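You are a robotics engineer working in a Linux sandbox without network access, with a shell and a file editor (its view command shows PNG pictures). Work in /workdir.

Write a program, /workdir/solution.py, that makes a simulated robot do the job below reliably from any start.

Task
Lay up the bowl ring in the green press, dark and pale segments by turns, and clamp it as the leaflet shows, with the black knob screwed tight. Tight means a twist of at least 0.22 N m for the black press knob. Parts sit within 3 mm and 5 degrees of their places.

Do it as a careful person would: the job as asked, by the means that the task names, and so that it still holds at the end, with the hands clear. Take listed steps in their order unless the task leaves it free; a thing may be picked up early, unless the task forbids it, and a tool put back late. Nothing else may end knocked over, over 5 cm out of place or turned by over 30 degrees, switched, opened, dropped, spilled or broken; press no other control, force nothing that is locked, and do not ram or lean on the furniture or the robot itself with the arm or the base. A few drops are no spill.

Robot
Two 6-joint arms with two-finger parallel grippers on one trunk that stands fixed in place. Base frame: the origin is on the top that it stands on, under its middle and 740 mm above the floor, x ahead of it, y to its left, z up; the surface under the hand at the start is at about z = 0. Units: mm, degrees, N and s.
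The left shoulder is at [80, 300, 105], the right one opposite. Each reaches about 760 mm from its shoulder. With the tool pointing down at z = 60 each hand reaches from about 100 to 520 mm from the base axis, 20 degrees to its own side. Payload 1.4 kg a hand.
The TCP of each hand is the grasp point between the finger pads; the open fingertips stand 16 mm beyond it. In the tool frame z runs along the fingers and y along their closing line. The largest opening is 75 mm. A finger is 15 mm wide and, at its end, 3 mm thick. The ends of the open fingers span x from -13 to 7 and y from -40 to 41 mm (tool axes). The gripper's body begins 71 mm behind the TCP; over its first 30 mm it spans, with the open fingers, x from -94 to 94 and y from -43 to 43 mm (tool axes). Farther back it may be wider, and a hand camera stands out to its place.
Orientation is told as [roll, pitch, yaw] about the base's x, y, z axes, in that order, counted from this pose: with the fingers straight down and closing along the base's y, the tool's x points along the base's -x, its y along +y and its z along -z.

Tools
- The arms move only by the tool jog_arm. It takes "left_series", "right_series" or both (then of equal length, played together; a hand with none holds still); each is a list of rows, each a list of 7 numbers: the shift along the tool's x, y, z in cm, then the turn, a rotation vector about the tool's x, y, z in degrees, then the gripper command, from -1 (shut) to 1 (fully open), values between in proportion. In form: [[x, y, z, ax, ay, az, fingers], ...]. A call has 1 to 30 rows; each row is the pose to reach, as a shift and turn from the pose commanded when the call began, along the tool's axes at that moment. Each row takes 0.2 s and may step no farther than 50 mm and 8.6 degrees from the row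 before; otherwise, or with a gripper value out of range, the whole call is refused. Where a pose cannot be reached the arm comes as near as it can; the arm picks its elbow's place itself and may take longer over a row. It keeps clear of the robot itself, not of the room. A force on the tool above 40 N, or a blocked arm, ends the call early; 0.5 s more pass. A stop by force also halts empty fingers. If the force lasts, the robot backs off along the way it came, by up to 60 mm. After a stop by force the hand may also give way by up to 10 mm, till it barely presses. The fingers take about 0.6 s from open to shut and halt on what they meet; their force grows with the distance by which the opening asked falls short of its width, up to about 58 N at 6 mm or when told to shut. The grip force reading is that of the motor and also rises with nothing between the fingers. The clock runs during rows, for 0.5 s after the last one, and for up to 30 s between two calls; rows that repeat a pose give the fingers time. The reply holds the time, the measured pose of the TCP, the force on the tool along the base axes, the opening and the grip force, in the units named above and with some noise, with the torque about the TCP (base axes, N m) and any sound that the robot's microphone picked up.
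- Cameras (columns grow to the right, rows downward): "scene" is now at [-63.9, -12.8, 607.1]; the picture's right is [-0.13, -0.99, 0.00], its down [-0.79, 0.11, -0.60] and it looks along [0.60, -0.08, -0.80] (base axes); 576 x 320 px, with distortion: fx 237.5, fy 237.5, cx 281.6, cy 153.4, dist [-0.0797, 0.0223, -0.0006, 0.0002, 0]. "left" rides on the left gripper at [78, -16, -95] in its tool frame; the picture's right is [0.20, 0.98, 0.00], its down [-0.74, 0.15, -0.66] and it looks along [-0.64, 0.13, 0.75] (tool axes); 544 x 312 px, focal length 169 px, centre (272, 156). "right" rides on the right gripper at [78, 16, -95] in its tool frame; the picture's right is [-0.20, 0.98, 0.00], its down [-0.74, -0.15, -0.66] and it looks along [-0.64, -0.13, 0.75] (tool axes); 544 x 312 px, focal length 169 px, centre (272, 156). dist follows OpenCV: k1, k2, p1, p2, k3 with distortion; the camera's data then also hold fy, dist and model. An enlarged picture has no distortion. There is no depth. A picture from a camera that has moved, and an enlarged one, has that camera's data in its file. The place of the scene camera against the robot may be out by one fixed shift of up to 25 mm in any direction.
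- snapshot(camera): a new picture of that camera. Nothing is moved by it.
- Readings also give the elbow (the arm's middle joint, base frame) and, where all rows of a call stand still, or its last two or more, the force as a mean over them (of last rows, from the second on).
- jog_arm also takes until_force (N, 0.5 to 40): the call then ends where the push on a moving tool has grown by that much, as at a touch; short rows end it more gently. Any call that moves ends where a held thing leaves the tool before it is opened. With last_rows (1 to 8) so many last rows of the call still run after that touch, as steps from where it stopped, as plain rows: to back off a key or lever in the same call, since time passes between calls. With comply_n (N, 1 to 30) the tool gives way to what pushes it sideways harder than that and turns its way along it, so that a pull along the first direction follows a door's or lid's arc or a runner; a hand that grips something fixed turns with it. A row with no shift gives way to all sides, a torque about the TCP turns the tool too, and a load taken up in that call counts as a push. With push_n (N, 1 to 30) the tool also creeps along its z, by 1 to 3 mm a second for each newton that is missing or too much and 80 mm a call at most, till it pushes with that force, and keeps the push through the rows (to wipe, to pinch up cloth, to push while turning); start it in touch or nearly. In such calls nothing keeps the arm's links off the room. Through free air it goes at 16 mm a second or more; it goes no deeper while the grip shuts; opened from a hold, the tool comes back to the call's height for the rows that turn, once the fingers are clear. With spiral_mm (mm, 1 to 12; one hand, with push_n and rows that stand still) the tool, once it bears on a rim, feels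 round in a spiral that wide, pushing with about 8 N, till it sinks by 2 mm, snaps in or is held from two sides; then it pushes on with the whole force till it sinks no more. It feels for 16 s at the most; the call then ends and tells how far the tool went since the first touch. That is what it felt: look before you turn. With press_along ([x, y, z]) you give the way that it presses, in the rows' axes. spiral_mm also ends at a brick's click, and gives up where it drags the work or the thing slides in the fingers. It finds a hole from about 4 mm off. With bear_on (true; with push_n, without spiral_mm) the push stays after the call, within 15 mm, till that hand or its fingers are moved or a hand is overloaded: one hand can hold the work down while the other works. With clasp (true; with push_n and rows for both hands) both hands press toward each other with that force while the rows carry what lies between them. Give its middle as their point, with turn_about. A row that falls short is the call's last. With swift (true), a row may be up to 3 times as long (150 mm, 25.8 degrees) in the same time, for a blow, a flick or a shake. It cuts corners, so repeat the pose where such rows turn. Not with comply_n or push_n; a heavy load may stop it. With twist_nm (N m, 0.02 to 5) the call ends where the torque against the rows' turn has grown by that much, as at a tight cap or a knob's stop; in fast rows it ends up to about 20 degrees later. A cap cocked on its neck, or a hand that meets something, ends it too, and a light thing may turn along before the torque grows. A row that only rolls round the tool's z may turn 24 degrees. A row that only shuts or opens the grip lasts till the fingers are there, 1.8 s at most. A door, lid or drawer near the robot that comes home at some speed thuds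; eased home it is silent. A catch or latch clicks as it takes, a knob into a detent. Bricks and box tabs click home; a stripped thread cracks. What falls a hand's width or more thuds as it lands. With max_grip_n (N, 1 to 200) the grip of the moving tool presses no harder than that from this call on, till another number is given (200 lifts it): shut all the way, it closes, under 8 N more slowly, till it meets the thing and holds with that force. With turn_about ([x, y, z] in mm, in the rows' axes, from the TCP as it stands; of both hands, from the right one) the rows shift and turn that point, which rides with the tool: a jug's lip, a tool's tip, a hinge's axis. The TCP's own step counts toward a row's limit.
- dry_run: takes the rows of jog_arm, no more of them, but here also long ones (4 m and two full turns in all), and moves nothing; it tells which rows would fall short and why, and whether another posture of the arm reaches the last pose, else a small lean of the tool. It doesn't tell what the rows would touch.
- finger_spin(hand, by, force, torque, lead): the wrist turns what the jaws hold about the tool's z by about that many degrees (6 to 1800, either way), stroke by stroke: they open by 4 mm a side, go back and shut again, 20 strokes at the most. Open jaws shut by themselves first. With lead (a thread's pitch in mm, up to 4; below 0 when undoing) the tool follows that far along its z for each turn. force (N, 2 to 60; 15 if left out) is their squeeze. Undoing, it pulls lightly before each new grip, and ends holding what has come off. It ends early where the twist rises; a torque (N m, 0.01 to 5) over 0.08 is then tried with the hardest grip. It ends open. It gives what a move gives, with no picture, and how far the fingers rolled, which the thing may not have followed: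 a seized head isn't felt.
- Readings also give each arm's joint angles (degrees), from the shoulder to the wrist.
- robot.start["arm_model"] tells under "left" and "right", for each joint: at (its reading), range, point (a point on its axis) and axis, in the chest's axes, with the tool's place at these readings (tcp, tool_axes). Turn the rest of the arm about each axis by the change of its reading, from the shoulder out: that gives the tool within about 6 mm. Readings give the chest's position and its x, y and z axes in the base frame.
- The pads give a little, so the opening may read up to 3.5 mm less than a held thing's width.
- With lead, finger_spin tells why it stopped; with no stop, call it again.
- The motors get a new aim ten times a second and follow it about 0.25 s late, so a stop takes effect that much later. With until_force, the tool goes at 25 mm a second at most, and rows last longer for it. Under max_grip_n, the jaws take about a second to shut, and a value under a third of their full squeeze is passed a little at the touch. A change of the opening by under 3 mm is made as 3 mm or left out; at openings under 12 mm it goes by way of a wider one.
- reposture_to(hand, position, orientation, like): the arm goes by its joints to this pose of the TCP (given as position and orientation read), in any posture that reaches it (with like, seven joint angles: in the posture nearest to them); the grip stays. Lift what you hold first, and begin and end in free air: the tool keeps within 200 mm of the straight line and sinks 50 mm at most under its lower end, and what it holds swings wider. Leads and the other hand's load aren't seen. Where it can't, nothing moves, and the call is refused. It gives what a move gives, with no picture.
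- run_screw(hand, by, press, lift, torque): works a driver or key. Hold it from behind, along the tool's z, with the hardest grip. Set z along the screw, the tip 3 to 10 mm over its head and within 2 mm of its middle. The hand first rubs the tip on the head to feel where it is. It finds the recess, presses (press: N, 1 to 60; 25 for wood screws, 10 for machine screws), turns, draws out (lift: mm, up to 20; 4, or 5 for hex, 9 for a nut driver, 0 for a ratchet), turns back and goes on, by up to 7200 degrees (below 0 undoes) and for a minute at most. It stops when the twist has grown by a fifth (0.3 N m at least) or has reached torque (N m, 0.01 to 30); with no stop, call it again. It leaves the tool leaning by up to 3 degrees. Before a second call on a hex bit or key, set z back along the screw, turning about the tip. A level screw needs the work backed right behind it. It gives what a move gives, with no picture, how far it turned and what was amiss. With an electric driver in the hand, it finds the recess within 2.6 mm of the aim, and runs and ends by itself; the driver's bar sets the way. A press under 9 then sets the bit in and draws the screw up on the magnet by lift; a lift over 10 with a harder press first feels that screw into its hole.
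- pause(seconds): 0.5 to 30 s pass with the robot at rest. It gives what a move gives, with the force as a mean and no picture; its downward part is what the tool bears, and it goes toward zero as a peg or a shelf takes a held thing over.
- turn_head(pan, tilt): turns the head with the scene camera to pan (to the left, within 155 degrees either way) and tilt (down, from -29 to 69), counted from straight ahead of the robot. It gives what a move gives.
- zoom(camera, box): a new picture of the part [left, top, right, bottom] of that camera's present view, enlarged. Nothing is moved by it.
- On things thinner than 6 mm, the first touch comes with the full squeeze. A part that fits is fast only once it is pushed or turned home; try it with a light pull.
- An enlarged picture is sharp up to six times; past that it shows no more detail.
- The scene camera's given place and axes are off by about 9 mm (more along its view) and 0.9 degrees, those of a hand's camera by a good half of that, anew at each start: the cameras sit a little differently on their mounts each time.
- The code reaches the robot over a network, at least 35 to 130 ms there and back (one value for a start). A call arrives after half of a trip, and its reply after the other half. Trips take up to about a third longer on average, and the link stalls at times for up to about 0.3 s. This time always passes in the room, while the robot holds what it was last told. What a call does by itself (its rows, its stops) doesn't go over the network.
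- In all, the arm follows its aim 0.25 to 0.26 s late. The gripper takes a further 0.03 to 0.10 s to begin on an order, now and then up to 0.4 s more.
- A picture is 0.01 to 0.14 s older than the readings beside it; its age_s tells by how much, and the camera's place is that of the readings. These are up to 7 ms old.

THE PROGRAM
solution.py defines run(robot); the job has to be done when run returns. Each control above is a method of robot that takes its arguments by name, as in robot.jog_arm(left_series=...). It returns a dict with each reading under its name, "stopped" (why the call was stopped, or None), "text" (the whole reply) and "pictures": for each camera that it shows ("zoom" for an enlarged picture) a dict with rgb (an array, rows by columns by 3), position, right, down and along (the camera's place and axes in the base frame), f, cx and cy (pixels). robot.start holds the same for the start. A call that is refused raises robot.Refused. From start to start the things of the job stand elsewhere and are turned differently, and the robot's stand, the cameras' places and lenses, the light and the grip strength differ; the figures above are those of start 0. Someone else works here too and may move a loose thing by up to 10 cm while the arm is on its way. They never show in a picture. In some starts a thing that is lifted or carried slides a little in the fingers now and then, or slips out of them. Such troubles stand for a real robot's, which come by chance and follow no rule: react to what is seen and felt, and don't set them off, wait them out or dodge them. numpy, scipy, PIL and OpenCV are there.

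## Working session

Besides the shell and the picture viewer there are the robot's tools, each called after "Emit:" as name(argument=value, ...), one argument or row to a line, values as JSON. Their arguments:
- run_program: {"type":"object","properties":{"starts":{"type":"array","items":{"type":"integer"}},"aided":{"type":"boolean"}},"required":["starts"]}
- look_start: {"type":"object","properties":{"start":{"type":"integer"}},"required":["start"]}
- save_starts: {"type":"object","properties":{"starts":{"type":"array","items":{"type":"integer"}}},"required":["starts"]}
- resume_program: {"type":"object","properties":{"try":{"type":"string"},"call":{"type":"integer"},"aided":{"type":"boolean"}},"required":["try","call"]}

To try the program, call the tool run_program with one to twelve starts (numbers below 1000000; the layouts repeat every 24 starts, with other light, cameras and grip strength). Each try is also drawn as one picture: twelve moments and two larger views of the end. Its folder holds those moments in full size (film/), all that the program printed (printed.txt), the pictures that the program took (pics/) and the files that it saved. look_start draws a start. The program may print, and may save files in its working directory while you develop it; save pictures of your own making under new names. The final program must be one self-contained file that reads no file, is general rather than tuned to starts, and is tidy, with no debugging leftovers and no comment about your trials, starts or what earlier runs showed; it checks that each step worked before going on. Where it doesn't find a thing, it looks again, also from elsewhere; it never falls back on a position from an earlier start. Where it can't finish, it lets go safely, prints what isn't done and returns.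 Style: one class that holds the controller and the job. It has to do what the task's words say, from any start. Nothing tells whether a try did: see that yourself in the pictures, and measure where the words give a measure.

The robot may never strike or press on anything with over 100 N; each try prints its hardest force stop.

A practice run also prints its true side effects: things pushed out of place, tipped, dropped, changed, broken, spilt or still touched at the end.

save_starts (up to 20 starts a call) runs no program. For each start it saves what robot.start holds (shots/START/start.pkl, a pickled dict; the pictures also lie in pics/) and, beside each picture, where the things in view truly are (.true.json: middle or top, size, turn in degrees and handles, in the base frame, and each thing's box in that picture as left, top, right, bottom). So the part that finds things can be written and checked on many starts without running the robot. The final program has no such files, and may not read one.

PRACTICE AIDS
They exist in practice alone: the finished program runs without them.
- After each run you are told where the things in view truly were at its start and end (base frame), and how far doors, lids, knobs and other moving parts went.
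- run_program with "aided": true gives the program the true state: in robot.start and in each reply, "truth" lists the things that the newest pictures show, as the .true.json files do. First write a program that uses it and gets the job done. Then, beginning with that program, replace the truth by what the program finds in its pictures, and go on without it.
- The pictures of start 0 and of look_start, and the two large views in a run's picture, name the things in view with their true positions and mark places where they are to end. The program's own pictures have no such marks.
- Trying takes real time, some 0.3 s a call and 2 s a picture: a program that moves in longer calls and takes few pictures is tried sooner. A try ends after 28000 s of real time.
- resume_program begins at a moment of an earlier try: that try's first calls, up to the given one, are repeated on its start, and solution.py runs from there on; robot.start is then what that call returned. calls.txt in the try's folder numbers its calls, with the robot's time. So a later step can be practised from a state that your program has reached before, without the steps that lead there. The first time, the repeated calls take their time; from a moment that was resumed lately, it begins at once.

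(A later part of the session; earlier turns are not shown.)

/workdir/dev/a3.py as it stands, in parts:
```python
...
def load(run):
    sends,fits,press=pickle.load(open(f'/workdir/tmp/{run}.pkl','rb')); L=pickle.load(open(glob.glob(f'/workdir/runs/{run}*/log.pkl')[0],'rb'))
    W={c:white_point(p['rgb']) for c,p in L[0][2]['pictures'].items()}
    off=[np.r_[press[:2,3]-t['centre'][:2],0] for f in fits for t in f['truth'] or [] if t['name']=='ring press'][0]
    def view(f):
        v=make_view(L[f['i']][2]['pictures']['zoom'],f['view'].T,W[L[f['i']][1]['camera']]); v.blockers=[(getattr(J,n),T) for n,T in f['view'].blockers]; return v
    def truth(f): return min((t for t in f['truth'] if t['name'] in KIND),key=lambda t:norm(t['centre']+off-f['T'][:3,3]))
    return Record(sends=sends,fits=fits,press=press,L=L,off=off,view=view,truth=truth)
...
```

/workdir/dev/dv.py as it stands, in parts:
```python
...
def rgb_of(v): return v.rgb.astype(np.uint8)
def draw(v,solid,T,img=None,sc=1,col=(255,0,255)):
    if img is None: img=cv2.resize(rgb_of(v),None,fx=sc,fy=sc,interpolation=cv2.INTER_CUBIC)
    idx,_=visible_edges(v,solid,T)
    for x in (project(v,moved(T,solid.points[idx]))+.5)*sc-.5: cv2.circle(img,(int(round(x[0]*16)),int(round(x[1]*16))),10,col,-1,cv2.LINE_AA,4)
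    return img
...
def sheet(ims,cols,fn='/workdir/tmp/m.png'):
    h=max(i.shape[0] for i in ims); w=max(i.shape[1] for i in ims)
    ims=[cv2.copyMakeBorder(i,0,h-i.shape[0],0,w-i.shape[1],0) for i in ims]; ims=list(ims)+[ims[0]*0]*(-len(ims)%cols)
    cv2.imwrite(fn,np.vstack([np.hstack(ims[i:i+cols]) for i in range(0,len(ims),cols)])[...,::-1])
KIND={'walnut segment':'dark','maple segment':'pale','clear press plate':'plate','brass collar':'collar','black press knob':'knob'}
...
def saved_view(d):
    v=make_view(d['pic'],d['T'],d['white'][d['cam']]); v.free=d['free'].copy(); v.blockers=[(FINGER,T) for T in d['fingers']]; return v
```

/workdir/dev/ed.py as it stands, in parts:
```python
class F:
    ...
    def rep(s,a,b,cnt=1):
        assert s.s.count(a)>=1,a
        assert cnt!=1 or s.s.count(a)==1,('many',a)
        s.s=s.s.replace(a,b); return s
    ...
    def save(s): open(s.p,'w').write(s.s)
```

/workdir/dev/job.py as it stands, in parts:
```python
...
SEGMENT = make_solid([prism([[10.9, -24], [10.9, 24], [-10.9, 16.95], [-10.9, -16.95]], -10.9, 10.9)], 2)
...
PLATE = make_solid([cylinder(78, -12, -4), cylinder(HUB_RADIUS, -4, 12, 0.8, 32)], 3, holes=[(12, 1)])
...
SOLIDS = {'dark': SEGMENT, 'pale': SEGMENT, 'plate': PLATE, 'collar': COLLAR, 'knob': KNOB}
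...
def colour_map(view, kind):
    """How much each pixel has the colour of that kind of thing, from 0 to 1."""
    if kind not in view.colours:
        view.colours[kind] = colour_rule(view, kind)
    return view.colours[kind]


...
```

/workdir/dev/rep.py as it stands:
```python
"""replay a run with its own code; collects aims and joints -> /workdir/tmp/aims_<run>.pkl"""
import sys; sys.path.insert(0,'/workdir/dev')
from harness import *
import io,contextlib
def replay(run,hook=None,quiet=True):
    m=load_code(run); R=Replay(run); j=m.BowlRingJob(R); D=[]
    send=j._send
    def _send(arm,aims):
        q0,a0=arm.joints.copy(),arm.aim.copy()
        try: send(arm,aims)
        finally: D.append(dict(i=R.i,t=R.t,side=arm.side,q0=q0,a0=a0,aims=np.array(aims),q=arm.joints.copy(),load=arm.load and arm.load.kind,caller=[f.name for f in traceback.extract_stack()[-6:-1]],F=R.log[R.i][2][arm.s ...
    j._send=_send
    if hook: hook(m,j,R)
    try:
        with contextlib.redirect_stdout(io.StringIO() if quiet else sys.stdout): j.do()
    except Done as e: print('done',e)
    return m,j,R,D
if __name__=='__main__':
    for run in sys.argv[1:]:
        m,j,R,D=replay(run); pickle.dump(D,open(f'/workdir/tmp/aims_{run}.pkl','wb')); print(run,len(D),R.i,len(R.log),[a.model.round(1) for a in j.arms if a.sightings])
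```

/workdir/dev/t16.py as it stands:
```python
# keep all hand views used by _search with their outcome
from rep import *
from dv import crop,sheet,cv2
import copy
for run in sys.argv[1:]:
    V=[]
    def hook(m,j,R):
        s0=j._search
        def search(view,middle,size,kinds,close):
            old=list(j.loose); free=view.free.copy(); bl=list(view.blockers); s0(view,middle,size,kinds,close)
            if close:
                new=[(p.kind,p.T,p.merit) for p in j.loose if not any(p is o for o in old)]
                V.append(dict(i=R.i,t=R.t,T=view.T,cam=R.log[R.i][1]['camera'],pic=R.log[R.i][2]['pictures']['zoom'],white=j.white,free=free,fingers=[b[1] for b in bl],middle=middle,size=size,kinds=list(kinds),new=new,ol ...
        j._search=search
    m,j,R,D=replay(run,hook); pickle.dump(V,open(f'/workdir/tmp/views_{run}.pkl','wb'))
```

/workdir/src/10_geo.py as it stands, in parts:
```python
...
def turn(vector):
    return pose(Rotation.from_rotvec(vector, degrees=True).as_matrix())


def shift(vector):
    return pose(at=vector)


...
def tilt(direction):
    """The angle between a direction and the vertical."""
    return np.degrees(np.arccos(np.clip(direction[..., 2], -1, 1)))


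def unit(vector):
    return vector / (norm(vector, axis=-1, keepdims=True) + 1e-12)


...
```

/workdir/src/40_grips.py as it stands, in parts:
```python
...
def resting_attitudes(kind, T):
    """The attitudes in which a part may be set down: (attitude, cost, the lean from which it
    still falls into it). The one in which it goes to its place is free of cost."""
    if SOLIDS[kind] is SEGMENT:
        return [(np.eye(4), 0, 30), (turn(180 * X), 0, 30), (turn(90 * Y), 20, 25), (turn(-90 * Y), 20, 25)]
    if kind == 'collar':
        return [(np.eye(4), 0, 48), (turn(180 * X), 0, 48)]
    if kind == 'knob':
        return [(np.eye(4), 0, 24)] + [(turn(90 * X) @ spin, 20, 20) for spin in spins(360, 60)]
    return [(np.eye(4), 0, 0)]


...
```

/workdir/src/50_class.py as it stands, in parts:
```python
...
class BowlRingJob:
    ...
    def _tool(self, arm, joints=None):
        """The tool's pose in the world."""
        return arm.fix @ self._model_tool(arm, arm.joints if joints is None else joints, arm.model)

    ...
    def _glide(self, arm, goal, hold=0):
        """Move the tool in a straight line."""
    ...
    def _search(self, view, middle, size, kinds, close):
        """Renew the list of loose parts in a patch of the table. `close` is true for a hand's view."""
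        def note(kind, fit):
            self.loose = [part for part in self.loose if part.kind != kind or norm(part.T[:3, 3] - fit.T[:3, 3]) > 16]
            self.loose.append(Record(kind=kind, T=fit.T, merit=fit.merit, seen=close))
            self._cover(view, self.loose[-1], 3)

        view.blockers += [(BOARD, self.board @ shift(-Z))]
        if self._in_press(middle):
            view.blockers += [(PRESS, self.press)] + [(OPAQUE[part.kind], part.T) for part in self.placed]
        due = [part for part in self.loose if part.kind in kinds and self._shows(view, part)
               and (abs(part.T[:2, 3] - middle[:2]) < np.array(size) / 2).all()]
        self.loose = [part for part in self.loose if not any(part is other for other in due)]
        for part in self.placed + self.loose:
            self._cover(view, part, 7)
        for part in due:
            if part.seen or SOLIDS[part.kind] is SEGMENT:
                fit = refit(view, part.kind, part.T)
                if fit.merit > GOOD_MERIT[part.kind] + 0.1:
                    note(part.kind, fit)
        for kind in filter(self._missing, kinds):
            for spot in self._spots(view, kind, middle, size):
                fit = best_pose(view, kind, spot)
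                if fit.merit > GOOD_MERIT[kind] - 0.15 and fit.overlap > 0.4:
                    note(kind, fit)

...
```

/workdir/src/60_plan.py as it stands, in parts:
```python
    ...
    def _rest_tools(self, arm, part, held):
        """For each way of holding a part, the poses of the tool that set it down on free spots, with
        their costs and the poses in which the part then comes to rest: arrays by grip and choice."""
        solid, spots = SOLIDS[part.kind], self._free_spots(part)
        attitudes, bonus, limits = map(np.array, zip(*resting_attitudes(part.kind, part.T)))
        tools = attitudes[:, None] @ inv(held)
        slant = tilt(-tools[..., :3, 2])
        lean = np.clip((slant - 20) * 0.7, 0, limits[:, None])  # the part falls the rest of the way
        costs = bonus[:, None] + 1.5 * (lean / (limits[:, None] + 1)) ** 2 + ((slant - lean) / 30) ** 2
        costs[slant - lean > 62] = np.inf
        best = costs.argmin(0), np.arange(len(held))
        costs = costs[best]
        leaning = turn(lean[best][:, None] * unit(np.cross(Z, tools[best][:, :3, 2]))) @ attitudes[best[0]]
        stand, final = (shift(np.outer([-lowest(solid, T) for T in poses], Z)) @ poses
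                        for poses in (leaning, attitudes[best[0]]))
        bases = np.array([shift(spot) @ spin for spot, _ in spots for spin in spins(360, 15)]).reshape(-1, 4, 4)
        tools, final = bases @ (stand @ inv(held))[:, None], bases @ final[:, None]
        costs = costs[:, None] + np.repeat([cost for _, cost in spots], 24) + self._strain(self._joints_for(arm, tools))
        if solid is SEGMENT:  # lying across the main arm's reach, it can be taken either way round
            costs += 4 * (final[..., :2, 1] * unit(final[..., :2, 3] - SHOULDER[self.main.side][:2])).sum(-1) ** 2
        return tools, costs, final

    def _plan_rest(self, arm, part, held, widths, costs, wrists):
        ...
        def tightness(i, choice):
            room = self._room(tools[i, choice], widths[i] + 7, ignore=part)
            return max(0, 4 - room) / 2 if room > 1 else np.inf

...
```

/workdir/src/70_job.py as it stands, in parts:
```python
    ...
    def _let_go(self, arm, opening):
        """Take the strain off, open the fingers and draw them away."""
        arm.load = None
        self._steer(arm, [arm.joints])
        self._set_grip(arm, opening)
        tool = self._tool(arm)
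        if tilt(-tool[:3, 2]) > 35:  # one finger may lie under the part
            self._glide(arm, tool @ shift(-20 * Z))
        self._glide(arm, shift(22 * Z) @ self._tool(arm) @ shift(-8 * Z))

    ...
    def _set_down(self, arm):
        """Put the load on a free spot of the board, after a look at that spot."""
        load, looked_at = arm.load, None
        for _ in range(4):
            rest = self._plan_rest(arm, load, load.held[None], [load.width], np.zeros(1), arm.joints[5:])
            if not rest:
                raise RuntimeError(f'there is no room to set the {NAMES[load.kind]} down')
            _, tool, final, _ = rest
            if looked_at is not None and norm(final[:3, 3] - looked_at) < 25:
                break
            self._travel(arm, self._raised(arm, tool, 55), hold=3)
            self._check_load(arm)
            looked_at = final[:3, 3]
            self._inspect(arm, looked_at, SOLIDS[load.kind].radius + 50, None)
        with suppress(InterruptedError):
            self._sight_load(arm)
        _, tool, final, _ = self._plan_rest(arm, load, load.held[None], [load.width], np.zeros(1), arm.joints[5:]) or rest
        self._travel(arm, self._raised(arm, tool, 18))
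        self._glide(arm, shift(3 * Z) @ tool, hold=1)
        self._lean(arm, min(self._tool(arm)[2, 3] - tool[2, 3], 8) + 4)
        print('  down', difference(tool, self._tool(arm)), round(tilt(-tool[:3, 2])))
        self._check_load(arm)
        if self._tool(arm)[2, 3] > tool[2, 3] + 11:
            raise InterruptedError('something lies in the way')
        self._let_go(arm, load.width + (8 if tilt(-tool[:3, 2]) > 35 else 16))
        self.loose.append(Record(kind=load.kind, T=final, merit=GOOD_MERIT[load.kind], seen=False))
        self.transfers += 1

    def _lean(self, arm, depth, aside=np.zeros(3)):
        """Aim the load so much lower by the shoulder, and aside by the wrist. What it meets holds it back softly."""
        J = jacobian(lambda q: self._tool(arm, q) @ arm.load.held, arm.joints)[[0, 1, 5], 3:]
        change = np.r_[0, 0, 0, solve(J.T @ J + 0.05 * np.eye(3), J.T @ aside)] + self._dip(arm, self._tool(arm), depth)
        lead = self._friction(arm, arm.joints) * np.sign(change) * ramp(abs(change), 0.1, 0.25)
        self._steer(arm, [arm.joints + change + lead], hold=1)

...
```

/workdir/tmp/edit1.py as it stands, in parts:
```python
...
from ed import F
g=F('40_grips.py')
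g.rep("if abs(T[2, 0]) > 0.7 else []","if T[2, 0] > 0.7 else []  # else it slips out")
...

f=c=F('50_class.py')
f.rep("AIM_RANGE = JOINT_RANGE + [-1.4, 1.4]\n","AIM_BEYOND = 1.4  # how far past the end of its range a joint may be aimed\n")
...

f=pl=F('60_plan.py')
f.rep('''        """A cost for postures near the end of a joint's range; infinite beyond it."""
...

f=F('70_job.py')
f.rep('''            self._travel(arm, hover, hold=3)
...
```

```bash
cd /workdir/dev; export OMP_NUM_THREADS=1; cat > t23.py <<'E'
# truth of the part nearest to the tool, call by call
from dv import *
import glob
run,side,t0,t1=sys.argv[1],sys.argv[2],float(sys.argv[3]),float(sys.argv[4])
L=pickle.load(open(f'/workdir/runs/{run}/log.pkl','rb'))
for i,(n,k,r) in enumerate(L):
    if t0<=r.get('t',-1)<=t1 and side+'_position' in r:
        p=np.array(r[side+'_position']); th=[t for t in r['truth'] if t['name'] in KIND]
        t=min(th,key=lambda t:norm(np.array(t['centre'])-p)) if th else {}
        print(i,n[:4],len(k.get(side+'_series',[])),r['t'],p,r[side+'_orientation'],r[side+'_opening'],np.array(r[side+'_ft_force']).round(),'|',t.get('name','')[:6],t.get('centre'),t.get('yaw'),t.get('tilt'),(r['stopped'] or '')[:60])
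E
python t23.py 021_start10 left 128 200
```

```text
106 jog_ 10 130.0 [252.9 315.3  79. ] [-10.2, -14.1, -105.0] 74.9 [ 3. -0.  2.] | walnut [245.0, 299.0, 11.0] 75.0 90 
108 jog_ 2 131.5 [248.8 316.8  47.4] [-10.6, -17.2, -105.0] 39.7 [ 0. -1.  1.] | walnut [245.0, 299.0, 11.0] 75.0 90 
109 jog_ 3 132.7 [252.2 317.3  46.9] [-9.8, -16.7, -105.5] 39.7 [ 1. -0. -0.] | walnut [245.0, 299.0, 11.0] 75.0 90 
110 jog_ 4 134.0 [246.5 312.3  23.4] [-10.0, -16.9, -105.0] 39.7 [-0.  1.  2.] | walnut [245.0, 299.0, 11.0] 75.0 90 
111 jog_ 4 135.4 [246.7 312.7  23.3] [-9.9, -16.8, -104.9] 21.1 [1. 1. 2.] | walnut [245.0, 299.0, 13.0] 72.0 80 
112 jog_ 4 136.8 [247.8 312.6  52.1] [-9.7, -16.7, -105.0] 21.1 [-0.  1. -2.] | walnut [246.0, 299.0, 41.0] 72.0 80 
113 jog_ 30 143.6 [434.  336.   85.4] [-57.6, -6.3, 93.1] 21.1 [-1.  0.  2.] | walnut [445.0, 338.0, 72.0] -108.0 33 
114 jog_ 4 145.0 [441.3 341.9  96.7] [-60.5, -0.4, 98.1] 21.1 [ 0. -0.  3.] | walnut [453.0, 344.0, 82.0] -104.0 30 
116 jog_ 8 147.2 [472.8 378.8 101.8] [-62.1, 0.6, 127.6] 21.1 [-4.  0. -1.] | walnut [482.0, 389.0, 84.0] -74.0 30 
119 jog_ 1 148.2 [467.2 376.   51.9] [-58.9, -1.4, 128.6] 21.1 [1. 1. 0.] | walnut [475.0, 387.0, 33.0] -72.0 33 
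120 jog_ 2 149.2 [474.1 377.4  50. ] [-61.5, 0.3, 128.9] 21.1 [ 0. -0.  3.] | walnut [483.0, 388.0, 32.0] -72.0 30 
121 jog_ 2 150.2 [475.  377.9  49.6] [-61.7, 0.4, 128.9] 21.1 [-2.  0.  3.] | walnut [484.0, 388.0, 32.0] -73.0 30 
122 jog_ 1 151.0 [474.9 378.3  50.4] [-61.8, 0.5, 129.0] 21.1 [ 0. -0.  1.] | walnut [484.0, 388.0, 32.0] -73.0 30 
123 jog_ 3 152.1 [475.  378.5  50.8] [-61.9, 0.5, 129.0] 29.1 [ 0. -0.  2.] | walnut [499.0, 390.0, 25.0] -75.0 90 
124 jog_ 3 153.3 [462.2 367.9  65.8] [-62.5, 0.9, 129.0] 29.1 [ 3.  1. -2.] | walnut [499.0, 390.0, 25.0] -75.0 90 
125 jog_ 3 154.4 [457.8 363.6  98.4] [-63.6, 1.6, 128.9] 29.1 [ 0.  1. -3.] | walnut [499.0, 390.0, 25.0] -75.0 90 
126 jog_ 16 158.2 [483.8 390.8  96.2] [-1.7, 0.3, 105.9] 74.9 [-6. -3. -3.] | walnut [499.0, 390.0, 25.0] -75.0 90 
128 jog_ 7 160.8 [502.9 374.7  93.9] [-3.2, -20.5, 106.5] 74.9 [-6. -1. -2.] | walnut [499.0, 390.0, 25.0] -75.0 90 
130 jog_ 2 162.2 [502.1 377.2  62.2] [-2.1, -20.7, 106.4] 40.0 [1. 0. 2.] | walnut [499.0, 390.0, 25.0] -75.0 90 
131 jog_ 4 163.7 [502.9 384.4  39.4] [-2.6, -20.6, 107.3] 40.0 [ 4. -0.  2.] | walnut [499.0, 390.0, 25.0] -75.0 90 
132 jog_ 4 165.1 [502.7 383.8  37.9] [-2.6, -20.6, 107.1] 21.1 [-2.  0. -1.] | walnut [499.0, 390.0, 25.0] -75.0 90 
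133 jog_ 4 166.5 [502.1 383.7  69. ] [-2.6, -20.6, 107.1] 21.1 [-1. -0. -3.] | walnut [499.0, 390.0, 55.0] -75.0 90 
134 jog_ 12 169.5 [459.5 350.7 105.9] [-62.6, 0.9, 124.6] 21.1 [2. 1. 0.] | walnut [468.0, 362.0, 87.0] -74.0 30 
137 jog_ 30 176.3 [444.4 359.3 104.6] [66.0, -23.4, -52.4] 21.1 [-3.  2. -0.] | walnut [466.0, 362.0, 93.0] 141.0 146 
138 jog_ 6 178.1 [449.5 358.   63. ] [61.7, -1.3, -60.1] 21.1 [-2.  1.  1.] | walnut [470.0, 360.0, 47.0] 131.0 148 
139 jog_ 3 179.2 [448.9 359.1  48.4] [61.5, -0.9, -60.2] 21.1 [ 0. -0.  3.] | walnut [469.0, 360.0, 33.0] 131.0 148 
140 jog_ 2 180.2 [449.8 359.3  46.8] [61.8, -1.0, -60.0] 21.1 [-3. -1.  5.] | walnut [470.0, 361.0, 32.0] 131.0 149 
141 jog_ 1 180.9 [450.  359.1  47.9] [62.0, -1.1, -59.9] 21.1 [1. 0. 1.] | walnut [471.0, 361.0, 32.0] 131.0 149 
142 jog_ 3 182.1 [450.  359.4  48.1] [62.0, -1.1, -59.9] 29.1 [-0.  0. -0.] | walnut [471.0, 363.0, 29.0] 128.0 148 
143 jog_ 3 183.2 [436.3 350.9  60.3] [62.3, -1.6, -60.0] 29.1 [ 3.  0. -1.] | walnut [482.0, 373.0, 25.0] 130.0 90 
144 jog_ 3 184.4 [431.9 346.5  90.5] [63.2, -2.3, -60.3] 29.1 [-0.  1. -3.] | walnut [482.0, 373.0, 25.0] 130.0 90 
145 jog_ 15 188.0 [463.1 364.   99. ] [3.2, -2.2, -44.2] 74.9 [-6. -1. -2.] | walnut [482.0, 373.0, 25.0] 130.0 90 
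147 jog_ 6 190.4 [482.5 371.   97. ] [7.0, 9.1, -47.9] 74.9 [-6. -0. -2.] | walnut [482.0, 373.0, 25.0] 130.0 90 
149 jog_ 2 191.9 [481.4 371.3  70.4] [4.1, 11.5, -48.4] 40.0 [-3.  0.  0.] | walnut [482.0, 373.0, 25.0] 130.0 90 
150 jog_ 4 193.3 [480.3 371.6  40.3] [3.8, 11.9, -48.7] 40.0 [9. 1. 1.] | walnut [482.0, 373.0, 25.0] 130.0 90 
151 jog_ 3 194.4 [478.5 374.   40.6] [3.8, 12.5, -48.5] 40.0 [-1. -0. -0.] | walnut [482.0, 373.0, 25.0] 130.0 90 
152 jog_ 3 195.7 [479.8 372.9  41.6] [3.8, 11.8, -48.6] 40.0 [ 0. -1. -0.] | walnut [482.0, 373.0, 25.0] 130.0 90 
153 jog_ 3 196.8 [480.5 373.   45.1] [4.2, 11.6, -48.5] 40.0 [-0. -1.  1.] | walnut [482.0, 373.0, 25.0] 130.0 90 
154 jog_ 4 198.2 [480.5 372.8  45.2] [4.2, 11.6, -48.5] 21.1 [0. 0. 1.] | walnut [482.0, 373.0, 25.0] 130.0 90 
155 jog_ 4 199.6 [482.6 372.3  81.3] [5.1, 10.9, -48.4] 21.1 [-5.  1. -2.] | walnut [485.0, 373.0, 61.0] 130.0 91 
```

```bash
cd /workdir/dev; export OMP_NUM_THREADS=1; python t23.py 021_start10 left 392 424 | cut -c1-190; echo;  python t23.py 021_start17 left 340 402 | cut -c1-190; grep -n -A8 "pale left \[433" ../runs/021_start17/out.txt | cut -c1-150
```

```text
279 jog_ 28 395.2 [462.1 305.7  56.7] [-58.6, -1.9, 60.1] 21.1 [-2. -2. -0.] | walnut [472.0, 299.0, 50.0] -107.0 30 
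280 jog_ 3 396.3 [459.1 302.8  40. ] [-58.3, -0.8, 59.9] 21.1 [-0.  0.  2.] | walnut [469.0, 297.0, 34.0] -108.0 30 
281 jog_ 2 397.3 [458.9 301.5  37.6] [-58.1, -0.5, 59.8] 21.1 [-2. -2.  3.] | walnut [468.0, 296.0, 31.0] -108.0 30 
282 jog_ 1 398.1 [459.2 300.9  38. ] [-58.2, -0.5, 59.7] 21.1 [ 0.  0. -0.] | walnut [468.0, 296.0, 31.0] -108.0 30 
283 jog_ 3 399.2 [459.2 300.8  38. ] [-58.2, -0.6, 59.7] 29.1 [ 0. -0. -0.] | walnut [472.0, 297.0, 29.0] -106.0 47 
284 jog_ 2 400.2 [447.8 311.1  51.5] [-58.2, -1.2, 60.1] 29.1 [ 3.  1. -1.] | walnut [472.0, 297.0, 29.0] -106.0 45 
285 jog_ 3 401.4 [444.8 316.3  80.3] [-58.5, -1.9, 60.3] 29.1 [ 0. -1. -2.] | walnut [472.0, 297.0, 29.0] -106.0 45 
286 jog_ 30 408.0 [471.8 306.2 100.5] [1.2, 0.0, -103.6] 74.9 [-6.  0. -2.] | walnut [472.0, 297.0, 29.0] -106.0 45 
287 jog_ 2 408.9 [471.5 306.3 100.6] [1.0, 0.0, -104.1] 74.9 [-5.  1. -1.] | walnut [472.0, 297.0, 29.0] -106.0 45 
289 jog_ 10 412.7 [443.2 296.1 105.8] [37.6, 11.1, -92.8] 74.9 [ 3. -1.  1.] | walnut [472.0, 297.0, 29.0] -106.0 45 
291 jog_ 3 414.7 [438.6 297.8  71.8] [47.3, 10.3, -93.1] 39.7 [ 2. -3. -0.] | walnut [472.0, 297.0, 29.0] -106.0 45 
292 jog_ 4 416.1 [449.2 298.9  51.6] [46.3, 10.5, -93.1] 39.7 [ 2. -1. -1.] | walnut [472.0, 297.0, 29.0] -106.0 45 stopped in row 4 (left hand): the force on the tool passed i
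293 repo 0 417.6 [449.2 298.8  51.4] [46.3, 10.5, -93.2] 39.7 [0. 0. 0.] | walnut [472.0, 297.0, 29.0] -106.0 45 
294 jog_ 9 419.9 [454.1 319.6 100.8] [36.1, -7.4, -113.5] 74.9 [ 1. -0. -2.] | walnut [472.0, 297.0, 29.0] -106.0 45 
296 jog_ 2 421.8 [449.3 311.9  69.9] [35.2, -3.2, -109.3] 39.7 [1. 1. 0.] | walnut [472.0, 297.0, 29.0] -106.0 45 
297 jog_ 3 422.9 [452.8 315.2  72.5] [36.0, -2.3, -108.7] 39.7 [ 1.  0. -0.] | walnut [472.0, 297.0, 29.0] -106.0 45 

258 jog_ 3 340.0 [481.9 189.2  62.9] [0.0, -2.9, -56.9] 21.0 [ 8. -2.  1.] | maple  [484.0, 181.0, 45.0] -53.0 1 
259 jog_ 3 341.2 [484.4 188.3  64.8] [0.2, -3.9, -56.9] 21.0 [ 2. -0.  1.] | maple  [487.0, 179.0, 48.0] -53.0 1 
260 jog_ 3 342.5 [469.1 178.8  63.2] [0.1, -3.5, -57.2] 21.0 [ 7. -2.  1.] | maple  [471.0, 170.0, 46.0] -54.0 1 
261 jog_ 3 343.7 [470.1 178.2  64.9] [0.1, -4.2, -57.1] 21.0 [0. 1. 1.] | maple  [472.0, 169.0, 48.0] -54.0 1 
262 jog_ 3 344.9 [468.9 177.9  64.7] [-0.3, -4.3, -56.8] 21.0 [ 3. -1.  1.] | maple  [471.0, 168.0, 48.0] -54.0 1 
263 jog_ 2 346.0 [468.4 178.5  56.6] [-0.9, -3.3, -56.7] 21.0 [-1. -0.  1.] | maple  [470.0, 169.0, 39.0] -54.0 0 
264 jog_ 2 347.0 [469.1 178.9  56.7] [-0.7, -3.2, -56.8] 21.0 [-3.  1.  0.] | maple  [470.0, 169.0, 39.0] -54.0 0 
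265 jog_ 1 347.8 [468.8 178.6  56.8] [-0.8, -3.3, -56.7] 21.0 [-0. -0.  0.] | maple  [470.0, 169.0, 39.0] -54.0 0 
266 jog_ 3 349.1 [468.7 178.5  56.9] [-0.8, -3.3, -56.7] 32.0 [ 1. -1. -0.] | maple  [471.0, 169.0, 39.0] -53.0 0 
267 jog_ 3 350.3 [469.4 178.4  83.6] [-0.7, -3.5, -56.8] 32.0 [-5.  2. -2.] | maple  [471.0, 169.0, 39.0] -53.0 0 
268 jog_ 15 354.4 [357.2 500.1  84.9] [1.1, -7.3, 17.2] 74.8 [4. 2. 2.] | maple  [435.0, 525.0, 11.0] 19.0 90 
270 jog_ 19 359.2 [355.5 512.5 120.6] [-6.5, 28.9, 115.5] 74.8 [-3. -6. -2.] | maple  [435.0, 525.0, 11.0] 19.0 90 
272 jog_ 19 364.1 [420.5 514.2  84.2] [1.3, -7.2, 16.3] 74.8 [-5. -3. -1.] | maple  [435.0, 525.0, 11.0] 19.0 90 
274 jog_ 2 365.6 [423.8 515.9  47.6] [3.0, -6.4, 16.8] 39.8 [1. 1. 1.] | maple  [435.0, 525.0, 11.0] 19.0 90 
275 jog_ 4 367.1 [427.4 519.   26.2] [3.1, -7.4, 17.0] 39.8 [0. 1. 1.] | maple  [435.0, 525.0, 11.0] 19.0 90 
276 jog_ 3 368.3 [429.7 518.4  26.1] [2.5, -7.9, 17.2] 39.8 [ 0. -0. -1.] | maple  [435.0, 525.0, 11.0] 19.0 90 
277 jog_ 4 369.7 [429.9 518.3  26.3] [2.5, -8.0, 17.2] 21.0 [1. 0. 2.] | maple  [435.0, 526.0, 11.0] 21.0 88 
278 jog_ 4 371.2 [429.9 518.4  52.6] [2.5, -7.8, 17.2] 21.0 [ 1. -1. -2.] | maple  [435.0, 526.0, 37.0] 21.0 88 
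279 jog_ 20 375.8 [427.7 433.1  84.8] [56.8, 1.2, -87.3] 21.0 [ 3.  2. -1.] | maple  [434.0, 437.0, 86.0] -76.0 30 
282 jog_ 2 377.6 [428.1 432.3  40.4] [56.0, 1.1, -88.2] 0.0 [-0. -0.  2.] | maple  [437.0, 435.0, 25.0] -87.0 0 stopped in row 2 (left hand): the held thing left the tool; 
283 repo 0 378.4 [428.2 432.1  40.4] [56.0, 1.1, -88.2] 0.0 [-1.  0. -0.] | maple  [437.0, 435.0, 25.0] -87.0 0 stopped (left hand): the held thing left the tool; the comma
284 jog_ 3 379.7 [428.3 431.9  40.4] [56.0, 1.1, -88.2] 0.0 [-0. -1.  0.] | maple  [437.0, 435.0, 25.0] -87.0 0 
285 jog_ 1 380.5 [428.3 431.9  40.4] [56.0, 1.1, -88.2] 0.0 [ 0.  0. -0.] | maple  [437.0, 435.0, 25.0] -87.0 0 
286 jog_ 3 381.9 [431.2 432.4  44.6] [57.2, 1.4, -88.4] 20.0 [-0. -1.  1.] | maple  [437.0, 435.0, 25.0] -87.0 0 
287 jog_ 2 383.0 [417.5 431.   63.6] [59.0, 1.9, -88.3] 20.0 [ 3. -0. -1.] | maple  [437.0, 435.0, 25.0] -87.0 0 
288 jog_ 3 384.2 [412.5 429.2  96.3] [60.7, 2.4, -88.4] 20.0 [-0. -2. -3.] | maple  [437.0, 435.0, 25.0] -87.0 0 
289 jog_ 21 389.1 [201.8 539.6 256.2] [0.6, -31.2, 57.6] 74.5 [-1. -3. -4.] | maple  [437.0, 435.0, 25.0] -87.0 0 
294 jog_ 25 400.6 [439.  428.3  95.3] [-3.7, 7.3, -90.9] 74.5 [-7. -1. -2.] | maple  [437.0, 435.0, 25.0] -87.0 0 
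296 jog_ 2 401.8 [437.4 430.8  61.4] [-4.4, 7.1, -90.6] 39.5 [-0.  0.  1.] | maple  [437.0, 435.0, 25.0] -87.0 0 
85:pale left [433. 530.   9.] transfer 12.8 11 364.1
86-  take pale 22 [-0.6 -0.6 -0.7  0.4  0.7 -0. ]
87-  load pale 0.94 68 [ 0.3  0.8 -1.8 -0.   0.9  0.2]
88-Starting this step afresh: the left arm stopped in row 2 (left hand): the held thing left the tool; the commanded pose is now the measured one.
89-pale left [435. 438.  24.] direct 0.9 7 400.6
90-  take pale 22 [-0.9  0.9 -1.  -0.1 -0.   0.1]
91-  load pale 0.93 72 [ 0.4  0.8  0.2 -0.6 -0.2 -0.1]
92-  press True [ 0.  -1.2 -1.   0.1  0.3 -0.3]
93-    inside [-0.2  0.2  8.8] [ 0.4 -0.9 -0.1]
```

```bash
cd /workdir/dev; export OMP_NUM_THREADS=1; sed -i 's/    except Done as e: print(.done.,e)/    except (Done,ValueError) as e: print("done",e)/' rep.py; (python t16.py 021_start8 & python t16.py 021_start17; wait); cat > t24.py <<'E'
from dv import *
ims=[]
for run in sys.argv[1:]:
  for d in pickle.load(open(f'/workdir/tmp/views_{run}.pkl','rb')):
    if 'plate' in d['kinds']:
        v=saved_view(d); img=rgb_of(v).copy()
        new=[(T,m) for k,T,m in d['new'] if k=='plate']; old=[T for k,T,m,s in d['old'] if k=='plate']
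        for T,m in new: draw(v,PLATE,T,img)
        for T in old: draw(v,PLATE,T,img,col=(0,255,0))
        cm=(colour_map(v,'plate')*v.free*255).astype(np.uint8)
        print(run,d['i'],[(T[:3,3],m) for T,m in new],[T[:3,3] for T in old])
        ims+=[img,np.dstack([cm]*3)]
sheet(ims,4)
E
python t24.py 021_start8 021_start17
```

```text
done operands could not be broadcast together with shapes (4,6) (4,) 
done operands could not be broadcast together with shapes (4,6) (4,) 
021_start8 343 [] [array([496.16, -57.95,  30.53])]
021_start8 345 [(array([495.51, -57.47,  32.97]), np.float64(1.9368423106893566))] []
021_start8 347 [(array([494.5 , -58.57,  36.01]), np.float64(1.7278775812252758))] [array([495.51, -57.47,  32.97])]
021_start17 326 [] [array([517.94, -67.61,  30.33])]
021_start17 328 [(array([517.45, -67.47,  32.87]), np.float64(1.8056129656705622))] []
021_start17 330 [(array([516.83, -68.27,  36.13]), np.float64(1.6529553788814266))] [array([517.45, -67.47,  32.87])]
```

View /workdir/tmp/m.png

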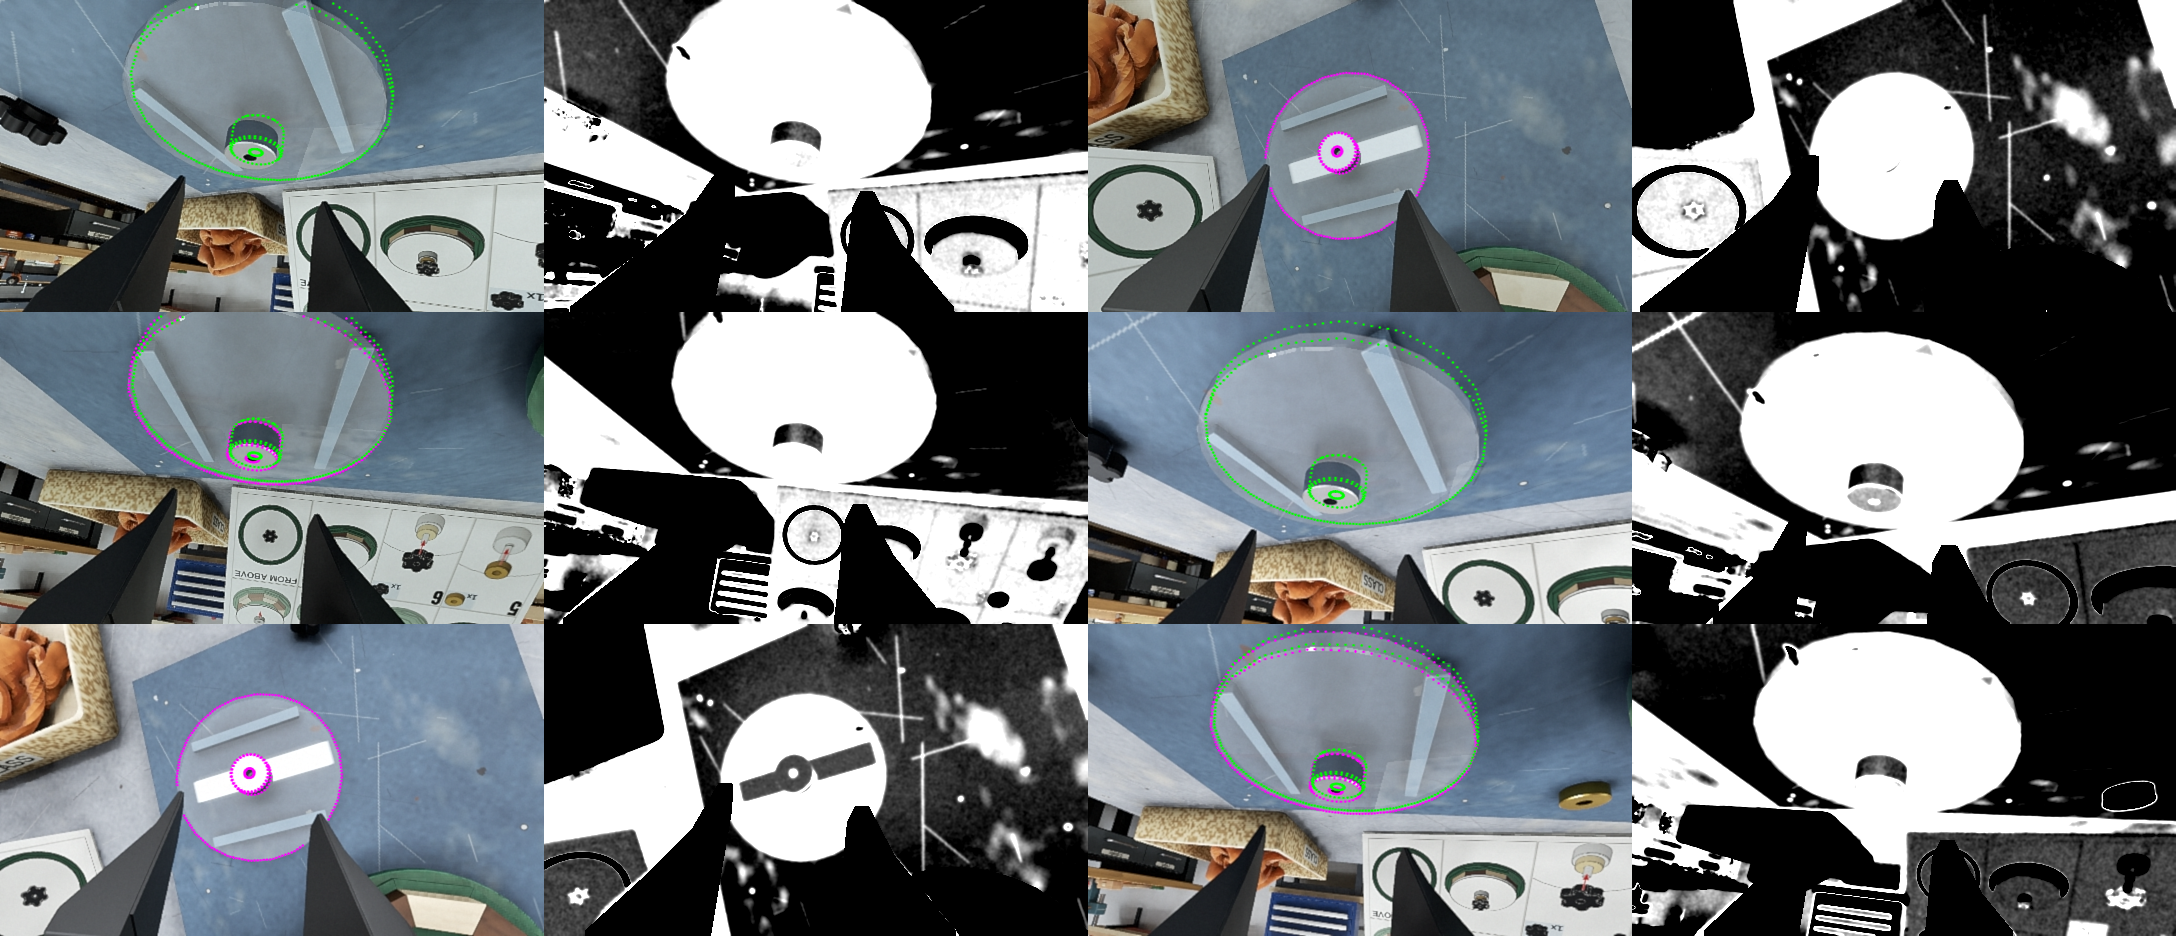

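```bash
cd /workdir/dev; export OMP_NUM_THREADS=1; cat > ../tmp/edit2.py <<'E'
import sys; sys.path.insert(0,'/workdir/dev')
from ed import F
c=F('50_class.py'); c.rep("            if part.seen or SOLIDS[part.kind] is SEGMENT:\n","            if part.seen or part.kind not in ('collar', 'knob'):  # from afar, their attitudes are in doubt\n")
g=F('40_grips.py'); g.rep("[(np.eye(4), 0, 30), (turn(180 * X), 0, 30),","[(np.eye(4), 0, 27), (turn(180 * X), 0, 27),")
p=F('60_plan.py'); p.rep("slant - lean > 62","slant - lean > 65").rep("return max(0, 4 - room) / 2 if room > 1 else np.inf","return max(0, 4 - room) / 2 if room > -2 else np.inf")
f=F('70_job.py')
f.rep('''        if tilt(-tool[:3, 2]) > 35:  # one finger may lie under the part
            self._glide(arm, tool @ shift(-20 * Z))
''','''        if abs(tool[2, 1]) > 0.5:  # one finger lies under the part
            self._glide(arm, shift(-25 * unit(tool[:3, 2] * [1, 1, 0]) - 2 * Z) @ tool)
''')
f.rep("self._let_go(arm, load.width + (8 if tilt(-tool[:3, 2]) > 35 else 16))","self._let_go(arm, load.width + (11 if abs(tool[2, 1]) > 0.5 else 16))")
f.rep("self._lean(arm, min(self._tool(arm)[2, 3] - tool[2, 3], 8) + 4)","self._lean(arm, min(self._tool(arm)[2, 3] - tool[2, 3], 8) + 8)")
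for x in (c,g,p,f): x.save()
E
python ../tmp/edit2.py && ../mk.sh && { (python t7.py 1 0 1 2 3 4 5 6 7 8 9 10 11 > ../tmp/a.txt &  python t7.py 1 12 13 14 15 16 17 18 19 20 21 22 23 > ../tmp/b.txt; wait); cat ../tmp/a.txt ../tmp/b.txt; }; ls ../runs/021_start10/*.pkl ../runs/021_start8/*.pkl ../runs/021_start2/*.pkl | xargs -n1 basename | tr '\n' ' '
```

```text
0 d d d L18>18 d p p p p p10 p c k 1s
1 d d d d21 p p p p11 L39>26 p p7 c k 1s
2 d d d14 d10 L28>63 d p p21 p26 p21 L13>21 p p35(4) L39>28 c7 R0>0 k 5s
3 d d d d12 d31(10) p p p p p12 p c25 k 1s
4 d d d d L18>18 d p p p p p14 p c21 k 1s
5 d d7 d7 L21>42 d L37>30 d p p p p11 L28>35 p p32 L42>27 c7 R0>0 k 6s
6 d d d d7 d18 p p p26(4) L11>63 p L25>63 p p35(4) c7 R0>0 k 4s
7 d d d11 d10 d30(4) p p p p L0>0 p p7 c25 k 2s
8 d d d7 d14 L11>63 d p p p L25>21 p L28>35 p p32 c R18>24 k 4s
9 d d d14 d18 L7>7 d p p p14 R39>29 p p c k 1s
10 d d d d14 L21>63 d p p p p p28 p35(4) L33>38? c7 R42>28 k 5s
11 d d d d28 R11>63 d p p p p18 L40>29 p p c21 k 3s
12 d d19 d21 R18>63 d p p7 p7 p14 R28>63 p p c k 4s
13 d d14 d33(5) R11>63 d R18>63 d p p p p p7 p11 c14 k 3s
14 d d d11 d11 d17 p p p p p12(5) p35(4) c11 R0>0 k 1s
15 d d d d11 L25>63 d p p p R18>8 p L28>35 p p35(4) c35(5) R0>0 k 3s
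16 d d d20 d28 L28>35 d p p p p20 R32>6 p p32(4) c25 k12 2s
17 d d d d d p p p14 p33(8) L32>32 p p35(4) c25 R0>0 k 2s
18 d d7 d7 d L7>7 d p p p p28 L18>46 p p35(4) c25 k12 2s
19 d d d11 R35>25 d R28>35 d p p p p p11 p c21 k 2s
20 d d d d d28 p p p10 R15>25 p R25>39 p p c18 k 3s
21 d d d L4>19 d p p p p R11>11 p p c28 k 2s
22 d d7 d32 d10(5) p p p p7 R0>0 p p35(4) c25 R7>8 k7 2s
23 d d d7 d11 d6 p p p p17 R25>6 p p32 c18 R0>0 k 2s
log.pkl state_dark_0.pkl state_dark_105.pkl state_dark_125.pkl state_dark_144.pkl state_dark_165.pkl state_dark_186.pkl state_dark_205.pkl state_dark_225.pkl state_dark_245.pkl state_dark_265.pkl state_dark_285.pkl state_dark_292.pkl state_dark_311.pkl state_dark_45.pkl state_dark_66.pkl state_dark_86.pkl state_pale_349.pkl state_pale_355.pkl state_pale_372.pkl state_pale_395.pkl state_pale_412.pkl state_pale_436.pkl state_pale_447.pkl state_plate_480.pkl state_plate_486.pkl log.pkl state_dark_0.pkl state_dark_116.pkl state_dark_132.pkl state_dark_45.pkl state_dark_65.pkl state_dark_99.pkl state_pale_154.pkl state_pale_160.pkl state_pale_186.pkl state_pale_220.pkl state_pale_245.pkl state_pale_266.pkl state_pale_283.pkl state_plate_304.pkl state_plate_310.pkl log.pkl state_dark_0.pkl state_dark_116.pkl state_dark_134.pkl state_dark_47.pkl state_dark_70.pkl state_dark_92.pkl state_pale_170.pkl state_pale_176.pkl state_pale_199.pkl state_pale_218.pkl state_pale_238.pkl state_pale_262.pkl state_pale_290.pkl state_pale_313.pkl state_plate_335.pkl state_plate_341.pkl state_plate_345.pkl 
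```

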